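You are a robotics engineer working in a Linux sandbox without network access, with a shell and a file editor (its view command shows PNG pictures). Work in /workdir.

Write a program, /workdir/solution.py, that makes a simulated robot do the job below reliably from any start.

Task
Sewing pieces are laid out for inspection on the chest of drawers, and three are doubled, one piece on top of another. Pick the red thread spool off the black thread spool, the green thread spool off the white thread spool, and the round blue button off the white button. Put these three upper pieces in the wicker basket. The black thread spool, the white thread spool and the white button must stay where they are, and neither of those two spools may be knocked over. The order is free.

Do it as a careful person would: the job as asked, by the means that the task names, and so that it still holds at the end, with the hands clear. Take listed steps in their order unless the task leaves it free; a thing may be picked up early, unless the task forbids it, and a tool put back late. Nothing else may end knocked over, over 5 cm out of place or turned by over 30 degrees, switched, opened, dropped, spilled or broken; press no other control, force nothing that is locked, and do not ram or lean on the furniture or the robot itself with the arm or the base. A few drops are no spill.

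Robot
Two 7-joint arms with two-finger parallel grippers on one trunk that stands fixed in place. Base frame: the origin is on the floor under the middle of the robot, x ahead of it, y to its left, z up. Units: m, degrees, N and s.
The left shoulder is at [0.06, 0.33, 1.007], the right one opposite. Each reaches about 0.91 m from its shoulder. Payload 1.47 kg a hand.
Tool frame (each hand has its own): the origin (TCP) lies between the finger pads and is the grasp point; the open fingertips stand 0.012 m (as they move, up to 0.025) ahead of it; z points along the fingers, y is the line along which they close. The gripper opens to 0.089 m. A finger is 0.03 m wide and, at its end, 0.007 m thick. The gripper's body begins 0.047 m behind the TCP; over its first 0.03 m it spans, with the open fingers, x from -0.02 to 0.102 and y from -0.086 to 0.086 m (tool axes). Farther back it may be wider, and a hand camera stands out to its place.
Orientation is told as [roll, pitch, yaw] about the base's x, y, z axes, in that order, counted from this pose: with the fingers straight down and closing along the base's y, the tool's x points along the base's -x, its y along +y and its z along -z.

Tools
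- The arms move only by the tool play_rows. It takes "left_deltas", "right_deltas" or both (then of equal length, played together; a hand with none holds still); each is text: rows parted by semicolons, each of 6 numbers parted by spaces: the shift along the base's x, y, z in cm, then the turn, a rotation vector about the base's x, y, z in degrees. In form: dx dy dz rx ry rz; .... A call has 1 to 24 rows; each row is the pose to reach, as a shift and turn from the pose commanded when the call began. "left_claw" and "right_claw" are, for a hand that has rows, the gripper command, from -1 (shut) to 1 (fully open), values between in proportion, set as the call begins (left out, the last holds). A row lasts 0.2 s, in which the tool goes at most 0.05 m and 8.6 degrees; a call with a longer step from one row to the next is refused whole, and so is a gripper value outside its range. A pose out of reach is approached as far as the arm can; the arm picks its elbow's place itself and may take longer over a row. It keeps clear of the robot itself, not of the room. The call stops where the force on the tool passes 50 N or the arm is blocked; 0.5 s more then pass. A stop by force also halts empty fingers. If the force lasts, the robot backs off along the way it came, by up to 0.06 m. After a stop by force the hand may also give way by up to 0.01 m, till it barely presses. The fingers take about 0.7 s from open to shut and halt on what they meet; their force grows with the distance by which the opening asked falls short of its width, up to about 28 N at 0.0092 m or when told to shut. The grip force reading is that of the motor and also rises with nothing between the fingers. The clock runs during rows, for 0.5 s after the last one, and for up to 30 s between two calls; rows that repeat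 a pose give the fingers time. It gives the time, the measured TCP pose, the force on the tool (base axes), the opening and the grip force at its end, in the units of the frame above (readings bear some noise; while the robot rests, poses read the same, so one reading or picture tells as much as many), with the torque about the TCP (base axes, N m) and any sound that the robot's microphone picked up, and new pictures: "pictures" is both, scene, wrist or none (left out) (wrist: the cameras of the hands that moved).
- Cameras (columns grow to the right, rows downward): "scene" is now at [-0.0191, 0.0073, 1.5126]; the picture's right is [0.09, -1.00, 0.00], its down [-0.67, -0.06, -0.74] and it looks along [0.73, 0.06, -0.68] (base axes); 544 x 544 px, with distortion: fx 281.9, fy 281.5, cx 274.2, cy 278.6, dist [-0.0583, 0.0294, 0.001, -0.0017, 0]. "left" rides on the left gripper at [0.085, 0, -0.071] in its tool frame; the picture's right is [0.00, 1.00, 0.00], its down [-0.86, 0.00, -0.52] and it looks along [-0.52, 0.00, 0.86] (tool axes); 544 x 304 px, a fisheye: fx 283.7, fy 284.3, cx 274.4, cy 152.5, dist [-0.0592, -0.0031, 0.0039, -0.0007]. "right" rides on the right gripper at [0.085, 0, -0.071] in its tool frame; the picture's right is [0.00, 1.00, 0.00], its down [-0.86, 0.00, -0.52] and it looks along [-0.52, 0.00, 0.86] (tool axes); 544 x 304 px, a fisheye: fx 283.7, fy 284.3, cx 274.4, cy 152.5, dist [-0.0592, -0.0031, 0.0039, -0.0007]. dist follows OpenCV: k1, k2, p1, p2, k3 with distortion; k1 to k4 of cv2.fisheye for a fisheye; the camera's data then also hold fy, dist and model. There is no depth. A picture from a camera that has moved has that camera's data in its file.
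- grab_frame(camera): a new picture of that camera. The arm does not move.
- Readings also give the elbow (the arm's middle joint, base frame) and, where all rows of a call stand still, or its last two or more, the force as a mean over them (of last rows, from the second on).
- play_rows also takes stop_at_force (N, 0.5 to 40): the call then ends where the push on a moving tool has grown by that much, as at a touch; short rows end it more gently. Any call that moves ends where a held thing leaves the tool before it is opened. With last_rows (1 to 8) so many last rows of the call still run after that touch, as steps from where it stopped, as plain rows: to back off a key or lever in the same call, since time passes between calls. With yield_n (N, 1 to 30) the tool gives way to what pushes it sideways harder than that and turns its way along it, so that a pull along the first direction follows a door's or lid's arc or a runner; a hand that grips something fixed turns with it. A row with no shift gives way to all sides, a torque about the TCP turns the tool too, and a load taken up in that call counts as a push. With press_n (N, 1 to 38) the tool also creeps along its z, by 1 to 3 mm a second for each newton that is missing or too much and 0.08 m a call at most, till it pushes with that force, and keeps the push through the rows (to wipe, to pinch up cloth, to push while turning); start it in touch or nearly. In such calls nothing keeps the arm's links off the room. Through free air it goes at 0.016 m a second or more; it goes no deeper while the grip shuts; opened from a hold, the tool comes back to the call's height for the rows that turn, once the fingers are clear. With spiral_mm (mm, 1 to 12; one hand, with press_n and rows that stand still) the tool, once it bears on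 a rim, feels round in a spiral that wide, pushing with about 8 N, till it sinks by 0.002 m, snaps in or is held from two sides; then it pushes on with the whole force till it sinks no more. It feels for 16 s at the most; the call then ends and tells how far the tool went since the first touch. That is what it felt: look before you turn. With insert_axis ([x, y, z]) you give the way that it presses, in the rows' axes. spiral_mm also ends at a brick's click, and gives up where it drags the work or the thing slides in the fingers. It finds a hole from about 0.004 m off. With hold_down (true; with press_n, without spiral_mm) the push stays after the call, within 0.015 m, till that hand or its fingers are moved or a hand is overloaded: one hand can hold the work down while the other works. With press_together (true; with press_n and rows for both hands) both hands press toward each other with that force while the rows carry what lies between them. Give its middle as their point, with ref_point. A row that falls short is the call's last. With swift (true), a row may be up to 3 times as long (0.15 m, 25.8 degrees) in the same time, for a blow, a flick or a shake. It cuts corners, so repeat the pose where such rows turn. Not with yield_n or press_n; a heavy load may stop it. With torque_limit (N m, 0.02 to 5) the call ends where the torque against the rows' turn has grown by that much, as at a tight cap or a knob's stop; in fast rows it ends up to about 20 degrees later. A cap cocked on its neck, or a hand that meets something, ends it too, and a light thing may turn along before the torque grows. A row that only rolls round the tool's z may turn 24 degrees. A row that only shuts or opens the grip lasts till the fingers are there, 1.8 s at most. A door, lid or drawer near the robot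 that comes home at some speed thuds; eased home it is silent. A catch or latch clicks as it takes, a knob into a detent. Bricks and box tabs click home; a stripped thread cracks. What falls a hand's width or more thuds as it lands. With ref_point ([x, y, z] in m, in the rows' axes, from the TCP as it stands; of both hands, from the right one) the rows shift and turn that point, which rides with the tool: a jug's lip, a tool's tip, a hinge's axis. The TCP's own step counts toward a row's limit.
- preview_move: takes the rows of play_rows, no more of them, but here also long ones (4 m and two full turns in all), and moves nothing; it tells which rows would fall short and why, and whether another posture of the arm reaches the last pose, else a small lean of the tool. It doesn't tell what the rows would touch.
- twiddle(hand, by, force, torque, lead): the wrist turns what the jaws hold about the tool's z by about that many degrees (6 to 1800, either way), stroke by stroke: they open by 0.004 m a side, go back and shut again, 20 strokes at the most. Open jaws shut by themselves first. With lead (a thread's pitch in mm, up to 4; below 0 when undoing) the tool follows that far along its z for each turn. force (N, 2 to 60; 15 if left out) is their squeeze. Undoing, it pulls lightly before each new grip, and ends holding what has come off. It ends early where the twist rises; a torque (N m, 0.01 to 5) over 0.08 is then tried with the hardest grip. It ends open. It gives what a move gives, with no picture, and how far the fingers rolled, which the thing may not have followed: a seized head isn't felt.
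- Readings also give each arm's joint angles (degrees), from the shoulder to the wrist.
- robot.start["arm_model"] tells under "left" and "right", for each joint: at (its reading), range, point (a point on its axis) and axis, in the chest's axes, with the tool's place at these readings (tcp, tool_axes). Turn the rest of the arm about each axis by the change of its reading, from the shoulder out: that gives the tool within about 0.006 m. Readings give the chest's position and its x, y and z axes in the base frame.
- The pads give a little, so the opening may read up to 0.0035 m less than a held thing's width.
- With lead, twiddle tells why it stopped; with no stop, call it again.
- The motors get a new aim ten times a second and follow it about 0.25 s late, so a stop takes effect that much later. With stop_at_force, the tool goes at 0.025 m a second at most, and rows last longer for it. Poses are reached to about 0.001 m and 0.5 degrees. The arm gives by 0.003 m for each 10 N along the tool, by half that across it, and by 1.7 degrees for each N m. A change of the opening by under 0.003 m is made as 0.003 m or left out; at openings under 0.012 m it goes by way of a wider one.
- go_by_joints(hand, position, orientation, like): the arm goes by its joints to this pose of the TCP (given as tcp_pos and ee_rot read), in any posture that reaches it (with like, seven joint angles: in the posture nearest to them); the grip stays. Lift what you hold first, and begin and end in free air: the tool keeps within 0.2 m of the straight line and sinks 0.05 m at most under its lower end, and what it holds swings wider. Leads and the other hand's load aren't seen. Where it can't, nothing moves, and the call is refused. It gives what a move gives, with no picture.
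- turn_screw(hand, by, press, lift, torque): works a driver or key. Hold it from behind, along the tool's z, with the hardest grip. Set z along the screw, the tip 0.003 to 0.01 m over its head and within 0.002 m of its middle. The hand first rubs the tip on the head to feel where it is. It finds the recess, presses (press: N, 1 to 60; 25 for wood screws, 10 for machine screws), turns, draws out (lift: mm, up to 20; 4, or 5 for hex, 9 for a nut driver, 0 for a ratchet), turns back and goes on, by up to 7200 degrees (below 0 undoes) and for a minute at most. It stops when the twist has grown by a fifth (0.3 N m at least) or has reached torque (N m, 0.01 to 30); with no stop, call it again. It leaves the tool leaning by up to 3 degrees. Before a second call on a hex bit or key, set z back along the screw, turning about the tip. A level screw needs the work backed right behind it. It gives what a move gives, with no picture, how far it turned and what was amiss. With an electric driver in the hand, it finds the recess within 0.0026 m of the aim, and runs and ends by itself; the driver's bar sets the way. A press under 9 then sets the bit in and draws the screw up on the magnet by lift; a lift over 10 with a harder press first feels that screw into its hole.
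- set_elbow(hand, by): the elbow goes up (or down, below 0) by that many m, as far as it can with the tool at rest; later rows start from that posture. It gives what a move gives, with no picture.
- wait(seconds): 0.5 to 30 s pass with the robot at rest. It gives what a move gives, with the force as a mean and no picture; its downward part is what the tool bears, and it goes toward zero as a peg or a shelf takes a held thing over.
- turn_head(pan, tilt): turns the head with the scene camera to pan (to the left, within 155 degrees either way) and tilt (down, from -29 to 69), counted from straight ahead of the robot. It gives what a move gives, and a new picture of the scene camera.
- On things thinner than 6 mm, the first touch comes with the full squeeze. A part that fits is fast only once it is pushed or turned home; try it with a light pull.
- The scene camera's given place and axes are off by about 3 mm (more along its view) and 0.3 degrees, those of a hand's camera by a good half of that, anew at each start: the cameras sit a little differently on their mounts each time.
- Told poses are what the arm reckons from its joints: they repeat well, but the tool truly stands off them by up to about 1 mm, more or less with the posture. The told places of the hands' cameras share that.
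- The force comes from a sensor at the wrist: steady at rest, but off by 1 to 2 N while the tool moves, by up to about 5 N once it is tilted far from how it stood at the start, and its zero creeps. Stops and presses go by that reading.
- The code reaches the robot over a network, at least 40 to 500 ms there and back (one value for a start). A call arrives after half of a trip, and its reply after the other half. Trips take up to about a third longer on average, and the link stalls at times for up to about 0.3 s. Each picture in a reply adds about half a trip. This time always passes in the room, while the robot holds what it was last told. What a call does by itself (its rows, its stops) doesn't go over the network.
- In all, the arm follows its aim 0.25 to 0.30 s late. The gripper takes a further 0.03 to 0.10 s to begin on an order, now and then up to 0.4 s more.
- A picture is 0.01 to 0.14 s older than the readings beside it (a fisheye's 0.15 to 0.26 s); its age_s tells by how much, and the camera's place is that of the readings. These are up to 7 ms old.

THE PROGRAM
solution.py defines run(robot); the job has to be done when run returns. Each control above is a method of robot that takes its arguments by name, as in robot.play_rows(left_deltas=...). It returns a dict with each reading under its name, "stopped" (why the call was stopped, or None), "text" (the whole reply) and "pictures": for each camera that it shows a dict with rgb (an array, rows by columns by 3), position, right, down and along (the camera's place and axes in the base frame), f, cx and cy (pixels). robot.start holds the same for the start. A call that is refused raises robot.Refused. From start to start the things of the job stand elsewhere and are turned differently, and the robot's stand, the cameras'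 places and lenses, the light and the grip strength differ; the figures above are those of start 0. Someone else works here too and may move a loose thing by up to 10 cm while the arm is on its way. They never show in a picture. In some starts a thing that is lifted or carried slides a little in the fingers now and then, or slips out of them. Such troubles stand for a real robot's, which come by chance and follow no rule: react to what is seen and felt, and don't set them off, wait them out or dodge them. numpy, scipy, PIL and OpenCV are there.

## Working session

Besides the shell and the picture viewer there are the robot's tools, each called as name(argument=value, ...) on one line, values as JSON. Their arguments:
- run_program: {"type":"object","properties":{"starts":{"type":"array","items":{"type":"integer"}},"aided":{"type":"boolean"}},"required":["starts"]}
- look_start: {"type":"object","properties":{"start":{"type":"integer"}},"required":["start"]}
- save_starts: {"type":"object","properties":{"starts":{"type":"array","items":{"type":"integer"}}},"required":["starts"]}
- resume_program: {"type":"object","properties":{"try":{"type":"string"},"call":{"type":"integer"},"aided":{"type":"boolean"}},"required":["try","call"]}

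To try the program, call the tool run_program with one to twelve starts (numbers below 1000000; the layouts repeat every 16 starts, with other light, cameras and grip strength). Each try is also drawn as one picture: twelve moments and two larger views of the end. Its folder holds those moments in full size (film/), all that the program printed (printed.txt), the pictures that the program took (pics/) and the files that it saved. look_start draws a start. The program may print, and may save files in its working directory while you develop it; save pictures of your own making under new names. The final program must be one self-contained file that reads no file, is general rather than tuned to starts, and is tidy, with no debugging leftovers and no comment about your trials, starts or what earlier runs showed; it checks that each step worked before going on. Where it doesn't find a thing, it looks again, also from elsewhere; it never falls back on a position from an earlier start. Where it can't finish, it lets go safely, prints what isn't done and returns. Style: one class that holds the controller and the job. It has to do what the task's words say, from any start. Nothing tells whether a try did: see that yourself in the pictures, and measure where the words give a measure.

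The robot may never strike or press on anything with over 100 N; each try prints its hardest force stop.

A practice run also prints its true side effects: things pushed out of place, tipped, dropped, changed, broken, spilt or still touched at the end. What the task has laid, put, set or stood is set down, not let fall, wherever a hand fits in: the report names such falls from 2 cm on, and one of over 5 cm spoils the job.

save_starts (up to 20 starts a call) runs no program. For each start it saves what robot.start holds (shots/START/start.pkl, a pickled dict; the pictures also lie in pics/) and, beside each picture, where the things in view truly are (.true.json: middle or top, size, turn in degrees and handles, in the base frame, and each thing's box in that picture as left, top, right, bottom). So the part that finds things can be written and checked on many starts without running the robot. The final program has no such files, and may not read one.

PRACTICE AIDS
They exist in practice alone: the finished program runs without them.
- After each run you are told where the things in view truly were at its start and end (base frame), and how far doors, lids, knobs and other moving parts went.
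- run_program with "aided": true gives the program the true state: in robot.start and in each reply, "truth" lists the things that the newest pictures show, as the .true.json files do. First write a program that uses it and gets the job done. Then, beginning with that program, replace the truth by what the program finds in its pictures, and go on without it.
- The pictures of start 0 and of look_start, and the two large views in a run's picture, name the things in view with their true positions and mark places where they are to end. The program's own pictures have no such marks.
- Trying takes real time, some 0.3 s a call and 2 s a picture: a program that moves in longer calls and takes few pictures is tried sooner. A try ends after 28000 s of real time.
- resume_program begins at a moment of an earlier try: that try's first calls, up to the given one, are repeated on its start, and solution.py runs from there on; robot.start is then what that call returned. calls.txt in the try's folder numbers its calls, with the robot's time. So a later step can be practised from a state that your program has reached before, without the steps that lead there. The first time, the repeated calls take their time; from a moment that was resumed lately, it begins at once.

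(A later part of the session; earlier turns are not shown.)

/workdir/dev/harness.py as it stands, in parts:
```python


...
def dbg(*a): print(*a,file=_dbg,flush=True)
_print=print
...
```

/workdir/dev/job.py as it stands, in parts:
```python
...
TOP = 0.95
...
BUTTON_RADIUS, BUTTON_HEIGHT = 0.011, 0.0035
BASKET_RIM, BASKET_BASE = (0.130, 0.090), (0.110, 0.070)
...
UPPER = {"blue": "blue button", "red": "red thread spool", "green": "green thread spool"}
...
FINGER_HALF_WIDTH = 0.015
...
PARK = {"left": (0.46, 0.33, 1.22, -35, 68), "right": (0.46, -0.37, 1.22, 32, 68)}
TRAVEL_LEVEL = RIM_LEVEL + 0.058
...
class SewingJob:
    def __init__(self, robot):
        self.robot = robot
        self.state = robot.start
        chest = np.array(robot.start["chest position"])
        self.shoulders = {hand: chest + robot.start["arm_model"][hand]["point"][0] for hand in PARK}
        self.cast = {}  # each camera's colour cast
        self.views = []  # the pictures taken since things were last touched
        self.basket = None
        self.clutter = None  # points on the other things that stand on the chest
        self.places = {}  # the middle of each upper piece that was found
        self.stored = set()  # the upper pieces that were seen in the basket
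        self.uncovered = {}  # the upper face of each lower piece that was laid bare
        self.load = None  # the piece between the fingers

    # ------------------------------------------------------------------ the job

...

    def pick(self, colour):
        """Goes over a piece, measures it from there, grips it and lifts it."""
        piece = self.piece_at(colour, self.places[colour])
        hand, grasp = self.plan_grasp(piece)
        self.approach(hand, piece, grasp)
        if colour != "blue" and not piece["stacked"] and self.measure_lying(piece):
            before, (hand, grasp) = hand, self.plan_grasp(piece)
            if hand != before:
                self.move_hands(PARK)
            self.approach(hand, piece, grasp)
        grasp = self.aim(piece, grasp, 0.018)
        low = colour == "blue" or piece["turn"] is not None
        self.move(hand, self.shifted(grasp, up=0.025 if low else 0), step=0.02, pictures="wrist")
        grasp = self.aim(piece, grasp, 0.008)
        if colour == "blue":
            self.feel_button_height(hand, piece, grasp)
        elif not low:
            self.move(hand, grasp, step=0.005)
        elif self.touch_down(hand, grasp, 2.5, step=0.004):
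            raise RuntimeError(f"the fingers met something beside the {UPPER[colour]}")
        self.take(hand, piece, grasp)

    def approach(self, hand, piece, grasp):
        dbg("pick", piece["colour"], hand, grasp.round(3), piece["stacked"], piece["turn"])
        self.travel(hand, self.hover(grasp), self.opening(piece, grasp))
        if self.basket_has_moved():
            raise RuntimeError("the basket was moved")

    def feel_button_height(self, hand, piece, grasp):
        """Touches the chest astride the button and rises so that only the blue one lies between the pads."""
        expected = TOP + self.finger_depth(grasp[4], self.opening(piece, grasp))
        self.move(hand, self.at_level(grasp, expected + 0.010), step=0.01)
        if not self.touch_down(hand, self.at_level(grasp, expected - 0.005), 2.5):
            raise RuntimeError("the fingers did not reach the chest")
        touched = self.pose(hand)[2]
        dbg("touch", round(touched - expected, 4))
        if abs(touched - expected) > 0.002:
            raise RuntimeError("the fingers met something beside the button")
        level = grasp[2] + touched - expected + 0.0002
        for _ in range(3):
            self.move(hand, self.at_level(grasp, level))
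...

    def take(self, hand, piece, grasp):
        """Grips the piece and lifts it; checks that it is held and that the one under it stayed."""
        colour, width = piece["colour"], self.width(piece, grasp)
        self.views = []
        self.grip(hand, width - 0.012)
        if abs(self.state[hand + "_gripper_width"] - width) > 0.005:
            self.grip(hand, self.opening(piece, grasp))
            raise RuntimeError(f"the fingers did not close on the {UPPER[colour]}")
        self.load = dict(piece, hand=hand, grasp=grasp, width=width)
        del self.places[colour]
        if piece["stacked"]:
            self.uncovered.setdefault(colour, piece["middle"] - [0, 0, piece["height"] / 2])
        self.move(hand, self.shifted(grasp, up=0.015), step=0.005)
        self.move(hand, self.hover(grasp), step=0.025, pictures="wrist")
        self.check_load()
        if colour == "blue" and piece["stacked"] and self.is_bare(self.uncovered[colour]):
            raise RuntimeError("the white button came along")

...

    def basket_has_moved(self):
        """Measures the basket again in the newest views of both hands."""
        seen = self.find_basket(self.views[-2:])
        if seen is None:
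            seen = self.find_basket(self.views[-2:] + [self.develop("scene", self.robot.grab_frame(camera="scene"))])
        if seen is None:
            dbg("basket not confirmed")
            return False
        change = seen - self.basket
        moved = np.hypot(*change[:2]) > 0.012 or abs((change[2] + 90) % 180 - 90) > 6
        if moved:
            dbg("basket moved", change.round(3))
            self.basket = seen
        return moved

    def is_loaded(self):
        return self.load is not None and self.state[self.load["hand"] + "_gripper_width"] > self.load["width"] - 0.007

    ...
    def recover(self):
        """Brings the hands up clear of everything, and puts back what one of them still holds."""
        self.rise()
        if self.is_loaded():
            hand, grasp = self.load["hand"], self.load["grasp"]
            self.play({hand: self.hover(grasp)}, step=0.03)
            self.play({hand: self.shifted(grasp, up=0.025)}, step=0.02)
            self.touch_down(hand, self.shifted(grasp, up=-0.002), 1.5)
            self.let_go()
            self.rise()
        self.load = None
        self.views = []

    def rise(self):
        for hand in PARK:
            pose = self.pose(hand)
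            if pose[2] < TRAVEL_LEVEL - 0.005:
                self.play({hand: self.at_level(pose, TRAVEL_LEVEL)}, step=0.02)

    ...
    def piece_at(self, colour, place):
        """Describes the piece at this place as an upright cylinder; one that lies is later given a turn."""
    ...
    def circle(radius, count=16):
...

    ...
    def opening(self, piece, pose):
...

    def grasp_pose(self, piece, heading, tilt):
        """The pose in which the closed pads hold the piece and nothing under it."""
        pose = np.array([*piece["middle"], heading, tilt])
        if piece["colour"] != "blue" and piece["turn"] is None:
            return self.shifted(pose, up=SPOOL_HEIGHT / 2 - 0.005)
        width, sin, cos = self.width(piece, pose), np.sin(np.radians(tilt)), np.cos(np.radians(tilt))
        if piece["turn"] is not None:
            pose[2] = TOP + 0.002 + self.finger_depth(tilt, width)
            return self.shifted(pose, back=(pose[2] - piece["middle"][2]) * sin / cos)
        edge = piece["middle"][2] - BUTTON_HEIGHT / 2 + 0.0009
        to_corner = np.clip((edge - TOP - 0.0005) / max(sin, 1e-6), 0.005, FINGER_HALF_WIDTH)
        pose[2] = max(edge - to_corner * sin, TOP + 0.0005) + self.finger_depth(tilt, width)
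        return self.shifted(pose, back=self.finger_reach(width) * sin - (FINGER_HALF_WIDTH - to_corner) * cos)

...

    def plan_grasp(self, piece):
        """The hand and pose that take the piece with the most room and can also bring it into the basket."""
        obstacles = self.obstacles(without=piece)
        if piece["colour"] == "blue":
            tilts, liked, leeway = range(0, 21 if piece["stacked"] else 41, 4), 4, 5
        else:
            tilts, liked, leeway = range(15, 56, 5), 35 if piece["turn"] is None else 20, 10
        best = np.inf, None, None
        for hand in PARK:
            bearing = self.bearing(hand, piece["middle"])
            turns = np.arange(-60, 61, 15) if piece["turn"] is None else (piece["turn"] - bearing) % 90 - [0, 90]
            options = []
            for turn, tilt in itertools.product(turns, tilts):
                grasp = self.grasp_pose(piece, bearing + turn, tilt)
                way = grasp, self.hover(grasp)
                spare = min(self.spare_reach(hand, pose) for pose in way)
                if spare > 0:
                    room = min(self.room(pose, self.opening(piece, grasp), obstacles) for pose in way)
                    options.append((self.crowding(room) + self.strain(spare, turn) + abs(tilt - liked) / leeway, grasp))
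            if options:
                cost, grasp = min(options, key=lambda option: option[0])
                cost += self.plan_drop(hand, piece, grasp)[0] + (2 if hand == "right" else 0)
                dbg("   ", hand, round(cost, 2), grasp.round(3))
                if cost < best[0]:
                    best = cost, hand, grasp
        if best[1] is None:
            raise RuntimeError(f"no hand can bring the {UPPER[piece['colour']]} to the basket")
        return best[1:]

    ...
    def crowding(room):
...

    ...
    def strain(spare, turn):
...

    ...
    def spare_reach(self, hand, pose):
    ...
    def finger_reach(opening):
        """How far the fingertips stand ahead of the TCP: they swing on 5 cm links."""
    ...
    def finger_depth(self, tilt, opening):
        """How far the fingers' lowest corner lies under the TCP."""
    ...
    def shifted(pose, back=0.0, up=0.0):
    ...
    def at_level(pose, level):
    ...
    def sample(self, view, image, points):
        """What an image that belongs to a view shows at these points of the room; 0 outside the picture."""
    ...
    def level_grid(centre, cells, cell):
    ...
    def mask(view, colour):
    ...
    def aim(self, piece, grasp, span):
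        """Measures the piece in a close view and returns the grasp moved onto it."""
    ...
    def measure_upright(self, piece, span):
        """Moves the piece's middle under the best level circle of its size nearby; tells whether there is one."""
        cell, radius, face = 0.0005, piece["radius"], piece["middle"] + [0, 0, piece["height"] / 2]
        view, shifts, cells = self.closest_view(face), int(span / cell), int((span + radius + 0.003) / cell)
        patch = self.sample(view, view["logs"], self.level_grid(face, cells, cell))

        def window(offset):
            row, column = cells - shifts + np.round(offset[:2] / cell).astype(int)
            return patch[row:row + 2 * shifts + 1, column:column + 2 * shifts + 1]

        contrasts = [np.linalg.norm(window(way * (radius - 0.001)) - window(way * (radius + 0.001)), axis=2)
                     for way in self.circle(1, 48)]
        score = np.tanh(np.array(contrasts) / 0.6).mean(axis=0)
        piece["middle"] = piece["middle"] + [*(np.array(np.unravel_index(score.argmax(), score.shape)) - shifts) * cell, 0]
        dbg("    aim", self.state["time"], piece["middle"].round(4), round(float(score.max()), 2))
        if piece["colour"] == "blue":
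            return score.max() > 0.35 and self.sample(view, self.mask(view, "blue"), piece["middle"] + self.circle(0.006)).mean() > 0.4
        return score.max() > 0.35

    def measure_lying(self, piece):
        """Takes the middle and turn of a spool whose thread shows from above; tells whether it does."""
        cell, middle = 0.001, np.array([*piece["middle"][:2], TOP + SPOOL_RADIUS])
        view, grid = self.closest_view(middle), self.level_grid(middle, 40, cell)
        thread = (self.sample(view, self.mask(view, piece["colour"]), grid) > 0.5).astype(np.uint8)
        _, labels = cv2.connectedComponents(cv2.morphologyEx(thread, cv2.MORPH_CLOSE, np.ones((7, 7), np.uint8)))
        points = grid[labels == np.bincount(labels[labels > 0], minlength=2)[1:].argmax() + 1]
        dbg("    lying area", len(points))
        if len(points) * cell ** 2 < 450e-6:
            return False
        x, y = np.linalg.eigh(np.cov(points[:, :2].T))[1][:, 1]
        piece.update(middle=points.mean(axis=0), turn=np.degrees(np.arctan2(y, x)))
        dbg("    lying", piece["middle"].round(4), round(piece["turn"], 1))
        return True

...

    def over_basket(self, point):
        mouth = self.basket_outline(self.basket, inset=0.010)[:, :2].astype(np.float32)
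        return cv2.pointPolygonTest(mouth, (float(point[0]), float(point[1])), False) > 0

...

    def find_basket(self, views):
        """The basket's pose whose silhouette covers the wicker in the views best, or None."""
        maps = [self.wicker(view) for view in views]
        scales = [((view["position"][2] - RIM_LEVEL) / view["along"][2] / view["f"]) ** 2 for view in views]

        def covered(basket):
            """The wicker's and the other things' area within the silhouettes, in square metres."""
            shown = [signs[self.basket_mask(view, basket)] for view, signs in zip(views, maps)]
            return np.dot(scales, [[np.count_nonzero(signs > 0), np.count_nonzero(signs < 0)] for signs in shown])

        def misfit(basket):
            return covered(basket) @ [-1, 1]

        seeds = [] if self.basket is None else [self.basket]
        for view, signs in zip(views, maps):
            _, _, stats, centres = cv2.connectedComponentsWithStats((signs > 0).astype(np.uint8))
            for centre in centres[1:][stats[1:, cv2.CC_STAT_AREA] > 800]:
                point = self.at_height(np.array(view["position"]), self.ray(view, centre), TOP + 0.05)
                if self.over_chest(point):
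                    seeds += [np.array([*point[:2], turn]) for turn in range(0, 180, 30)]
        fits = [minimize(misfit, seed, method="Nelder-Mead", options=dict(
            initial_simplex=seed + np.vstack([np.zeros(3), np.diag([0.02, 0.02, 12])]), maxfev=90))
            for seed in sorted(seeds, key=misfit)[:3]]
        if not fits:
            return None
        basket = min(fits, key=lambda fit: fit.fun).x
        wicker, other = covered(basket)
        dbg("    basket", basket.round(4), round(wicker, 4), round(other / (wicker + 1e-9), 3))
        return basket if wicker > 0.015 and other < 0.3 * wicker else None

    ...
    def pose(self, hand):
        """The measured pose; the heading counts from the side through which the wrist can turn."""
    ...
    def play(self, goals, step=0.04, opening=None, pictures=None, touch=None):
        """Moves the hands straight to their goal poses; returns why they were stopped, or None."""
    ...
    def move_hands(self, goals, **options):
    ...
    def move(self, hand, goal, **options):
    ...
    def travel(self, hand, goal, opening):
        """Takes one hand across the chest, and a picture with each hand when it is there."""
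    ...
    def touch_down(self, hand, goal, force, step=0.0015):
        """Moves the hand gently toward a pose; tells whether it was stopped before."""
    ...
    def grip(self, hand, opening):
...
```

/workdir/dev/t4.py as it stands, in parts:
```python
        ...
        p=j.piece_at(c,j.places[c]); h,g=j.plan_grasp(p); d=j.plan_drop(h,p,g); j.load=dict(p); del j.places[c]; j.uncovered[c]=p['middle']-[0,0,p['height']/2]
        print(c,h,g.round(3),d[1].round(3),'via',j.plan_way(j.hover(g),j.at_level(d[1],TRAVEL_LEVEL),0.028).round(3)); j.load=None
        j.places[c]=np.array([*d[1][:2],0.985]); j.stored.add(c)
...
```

```bash
cd /workdir/dev && python3 - <<'E'
s=open('job.py').read()
def rep(a,b,n=1):
    global s
    assert s.count(a)==n,(a,s.count(a)); s=s.replace(a,b)
def between(a,b,new):
    global s
    i=s.index(a); j=s.index(b,i); s=s[:i]+new+s[j:]

rep("""        self.load = None  # the piece between the fingers
""","""        self.load = None  # the piece between the fingers
        self.missed = {colour: [] for colour in UPPER}  # the headings of grasps that came to nothing
""")
between("    def pick(self, colour):","    def take(self, hand",'''    def pick(self, colour):
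        """Goes over a piece, measures it from there, grips it and lifts it."""
        piece = self.piece_at(colour, self.places[colour])
        hand, grasp = self.plan_grasp(piece)
        self.approach(hand, piece, grasp)
        if colour != "blue" and not piece["stacked"] and self.measure_lying(piece):
            before, (hand, grasp) = hand, self.plan_grasp(piece)
            if hand != before:
                self.move_hands(PARK)
            self.approach(hand, piece, grasp)
        grasp = self.aim(piece, grasp, 0.018)
        self.missed[colour].append(grasp[3])
        if colour == "blue":
            self.feel_button_height(hand, piece, grasp)
        elif piece["turn"] is None:
            self.move(hand, grasp, step=0.02, pictures="wrist")
            grasp = self.aim(piece, grasp, 0.008)
            self.move(hand, grasp, step=0.005)
        else:
            self.move(hand, self.shifted(grasp, up=0.035), step=0.02, pictures="wrist")
            grasp = self.aim(piece, grasp, 0.008)
            if self.touch_down(hand, grasp, 2.5, step=0.004) and self.pose(hand)[2] > grasp[2] + 0.004:
                raise RuntimeError(f"the fingers met something beside the {UPPER[colour]}")
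        self.take(hand, piece, grasp)
        self.missed[colour] = []

    def approach(self, hand, piece, grasp):
        dbg("pick", piece["colour"], hand, grasp.round(3), piece["stacked"], piece["turn"])
        self.travel(hand, self.hover(hand, grasp), self.opening(piece, grasp))
        seen = self.find_basket(self.views[-2:])
        if seen is not None and self.basket_shift(seen) > 0.025:
            raise RuntimeError("the basket was moved")

    def feel_button_height(self, hand, piece, grasp):
        """Touches the chest astride the button, and from there sets the fingers to the button's height."""
        expected = TOP + self.finger_depth(grasp[4], self.opening(piece, grasp))
        self.move(hand, self.at_level(grasp, expected + 0.012), step=0.02)
        if not self.touch_down(hand, self.at_level(grasp, expected - 0.005), 2.5):
            raise RuntimeError("the fingers did not reach the chest")
        error = self.pose(hand)[2] - expected
        dbg("touch", round(error, 4))
        if abs(error) > 0.002:
            raise RuntimeError("the fingers met something beside the button")
        for _ in range(5):
            if abs(self.pose(hand)[2] - grasp[2] - error) < 0.0004:
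                break
            self.move(hand, self.shifted(grasp, up=error))
        dbg("level", round(self.pose(hand)[2] - grasp[2] - error, 4))

''')
rep("""        self.grip(hand, width - 0.012)
""","""        self.grip(hand, width - 0.012)
        dbg("gripped", self.state[hand + "_gripper_width"], self.state[hand + "_contact_force"], (self.pose(hand) - grasp).round(4))
""")
rep("self.move(hand, self.hover(grasp), step=0.025, pictures=\"wrist\")","self.move(hand, self.hover(hand, grasp), step=0.025, pictures=\"wrist\")")
rep("self.play({hand: self.hover(grasp)}, step=0.03)","self.play({hand: self.hover(hand, grasp)}, step=0.03)")
rep("way = grasp, self.hover(grasp)","way = grasp, self.hover(hand, grasp)")
rep("self.play({hand: self.at_level(pose, TRAVEL_LEVEL)}, step=0.02)","self.play({hand: self.above(hand, pose)}, step=0.02)")
rep("""            if self.basket_has_moved():
                continue
""","""            if not self.basket_is_in_place(hand, over):
                continue
""")
between("    def basket_has_moved(self):","    def is_loaded",'''    def basket_is_in_place(self, hand, over):
        """Measures the basket again from over it, or else from farther back; tells whether it is where it was."""
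        seen = self.find_basket(self.views[-2:])
        if seen is None:
            self.move_hands({**PARK, hand: self.shifted(np.array([*over[:4], 50]), back=0.06, up=0.04)}, pictures="wrist")
            self.basket = self.find_basket(self.views[-2:], otherwise=self.basket)
            return False
        if self.basket_shift(seen) > 0.014:
            dbg("basket moved", (seen - self.basket).round(3))
            self.basket = seen
            return False
        return True

''')
between("        edge = piece[\"middle\"][2] - BUTTON_HEIGHT","    def plan_grasp",'''        # The fingertips' edge passes the button's middle at the level of its underside.
        edge = piece["middle"][2] - BUTTON_HEIGHT / 2 - 0.0002
        lowest = TOP + (0.0004 if piece["stacked"] else -0.0004)
        to_corner = np.clip((edge - lowest) / sin, 0.006, FINGER_HALF_WIDTH)
        pose[2] = max(edge - to_corner * sin, lowest) + self.finger_depth(tilt, width)
        return self.shifted(pose, back=self.finger_reach(width) * sin - (FINGER_HALF_WIDTH - to_corner) * cos)

    def above(self, hand, pose):
        """The pose lifted to where it passes over the basket, and tilted further if the arm needs that."""
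        lifted = self.at_level(pose, TRAVEL_LEVEL)
        while self.spare_reach(hand, lifted) < 0.02 and lifted[4] < pose[4] + 20:
            lifted[4] += 2
        return lifted

    def hover(self, hand, grasp):
        """The pose from which the camera looks down on what is to be grasped."""
        return self.above(hand, self.shifted(grasp, back=0.03 if grasp[4] > 25 else 0))

''')
rep("""            tilts, liked, leeway = range(0, 21 if piece["stacked"] else 41, 4), 4, 5
""","""            tilts, liked, leeway = (2, 4, 6, 8, 12, 16, 20), 2, 4 if piece["stacked"] else 1
""")
rep("""                    options.append((self.crowding(room) + self.strain(spare, turn) + abs(tilt - liked) / leeway, grasp))
""","""                    again = sum(abs((grasp[3] - heading + 90) % 180 - 90) < 20 for heading in self.missed[piece["colour"]])
                    cost = self.crowding(room) + self.strain(spare, turn) + abs(tilt - liked) / leeway + 6 * again
                    options.append((cost, grasp))
""")
between("        patch = self.sample(view, view[\"logs\"], self.level_grid(face","    def measure_lying",'''        grid = self.level_grid(face, cells, cell)
        logs, coloured = self.sample(view, view["logs"], grid), self.sample(view, self.mask(view, piece["colour"]), grid)

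        def window(patch, offset):
            row, column = cells - shifts + np.round(offset[:2] / cell).astype(int)
            return patch[row:row + 2 * shifts + 1, column:column + 2 * shifts + 1]

        contrasts = [np.linalg.norm(window(logs, way * (radius - 0.001)) - window(logs, way * (radius + 0.001)), axis=2)
                     for way in self.circle(1, 48)]
        score = np.tanh(np.array(contrasts) / 0.6).mean(axis=0)
        if piece["colour"] == "blue":
            score *= np.mean([window(coloured, offset) for offset in self.circle(0.007)], axis=0) > 0.4
        piece["middle"] = piece["middle"] + [*(np.array(np.unravel_index(score.argmax(), score.shape)) - shifts) * cell, 0]
        dbg("    aim", self.state["time"], piece["middle"].round(4), round(float(score.max()), 2))
        return score.max() > 0.35

''')
rep('''    def over_basket(self, point):''','''    def basket_shift(self, basket):
        """How far the ends of a basket in this pose lie from where they were."""
        turn = (basket[2] - self.basket[2] + 90) % 180 - 90
        return np.hypot(np.linalg.norm(basket[:2] - self.basket[:2]), np.radians(turn) * BASKET_RIM[0])

    def over_basket(self, point):''')
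rep('''    def find_basket(self, views):
        """The basket's pose whose silhouette covers the wicker in the views best, or None."""''','''    def find_basket(self, views, otherwise=None):
        """The basket's pose whose silhouette covers the wicker in the views best, if it does so well."""''')
rep("""        if not fits:
            return None
""","""        if not fits:
            return otherwise
""")
rep("return basket if wicker > 0.015 and other < 0.3 * wicker else None","return basket if wicker > 0.011 and other < 0.3 * wicker else otherwise")
open('job.py','w').write(s)
E
sed -i 's/j.hover(g)/j.hover(h,g)/' t4.py; python3 t4.py | grep -E "^(blue|red|green)"; cat job.py harness.py > ../solution.py
```

```text
blue left [  0.535  -0.148   0.978 -45.138   4.   ] [  0.637   0.135   0.995 -18.602  10.   ] via [  0.637   0.135   1.088 -18.602  10.   ]
red left [  0.655  -0.13    1.031 -37.687  35.   ] [  0.641   0.088   1.008 -22.589  25.   ] via [  0.641   0.088   1.088 -22.589  25.   ]
green left [  0.654  -0.23    1.031 -43.297  40.   ] [ 0.649  0.18   1.008 15.535 25.   ] via [  0.606  -0.112   1.088 -28.589  36.25 ]
blue left [  0.57   -0.051   0.978 -36.748   2.   ] [  0.787   0.161   0.997 -13.062  25.   ] via [  0.787   0.161   1.088 -13.062  25.   ]
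red left [  0.69   -0.032   1.031 -89.866  35.   ] [ 0.762  0.115  1.008 -2.124 25.   ] via [ 0.762  0.115  1.088 -2.124 25.   ]
green left [  0.689  -0.132   1.031 -36.257  35.   ] [ 0.776  0.2    1.008 19.548 25.   ] via [  0.633  -0.035   1.088 -22.306  32.5  ]
blue left [  0.569  -0.012   0.978 -33.888   2.   ] [  0.688   0.129   0.997 -48.292  35.   ] via [  0.688   0.129   1.088 -48.292  35.   ]
red right [ 0.689  0.007  1.031 58.207 35.   ] [ 0.635  0.164  1.007 55.627 30.   ] via [ 0.635  0.164  1.088 55.627 30.   ]
green right [ 0.688 -0.092  1.031 20.781 35.   ] [ 0.705  0.177  1.008 23.097 50.   ] via [ 0.611 -0.033  1.088 21.36  38.75 ]
blue left [  0.609  -0.095   0.978 -37.749   8.   ] [  0.581   0.153   0.995 -18.699  10.   ] via [  0.581   0.153   1.088 -18.699  10.   ]
red left [  0.731  -0.078   1.031 -31.306  35.   ] [  0.585   0.106   1.008 -23.093  25.   ] via [  0.585   0.106   1.088 -23.093  25.   ]
green right [ 0.73  -0.178  1.031 12.798 35.   ] [ 0.59   0.197  1.007 14.921 30.   ] via [ 0.59   0.197  1.088 14.921 30.   ]
```

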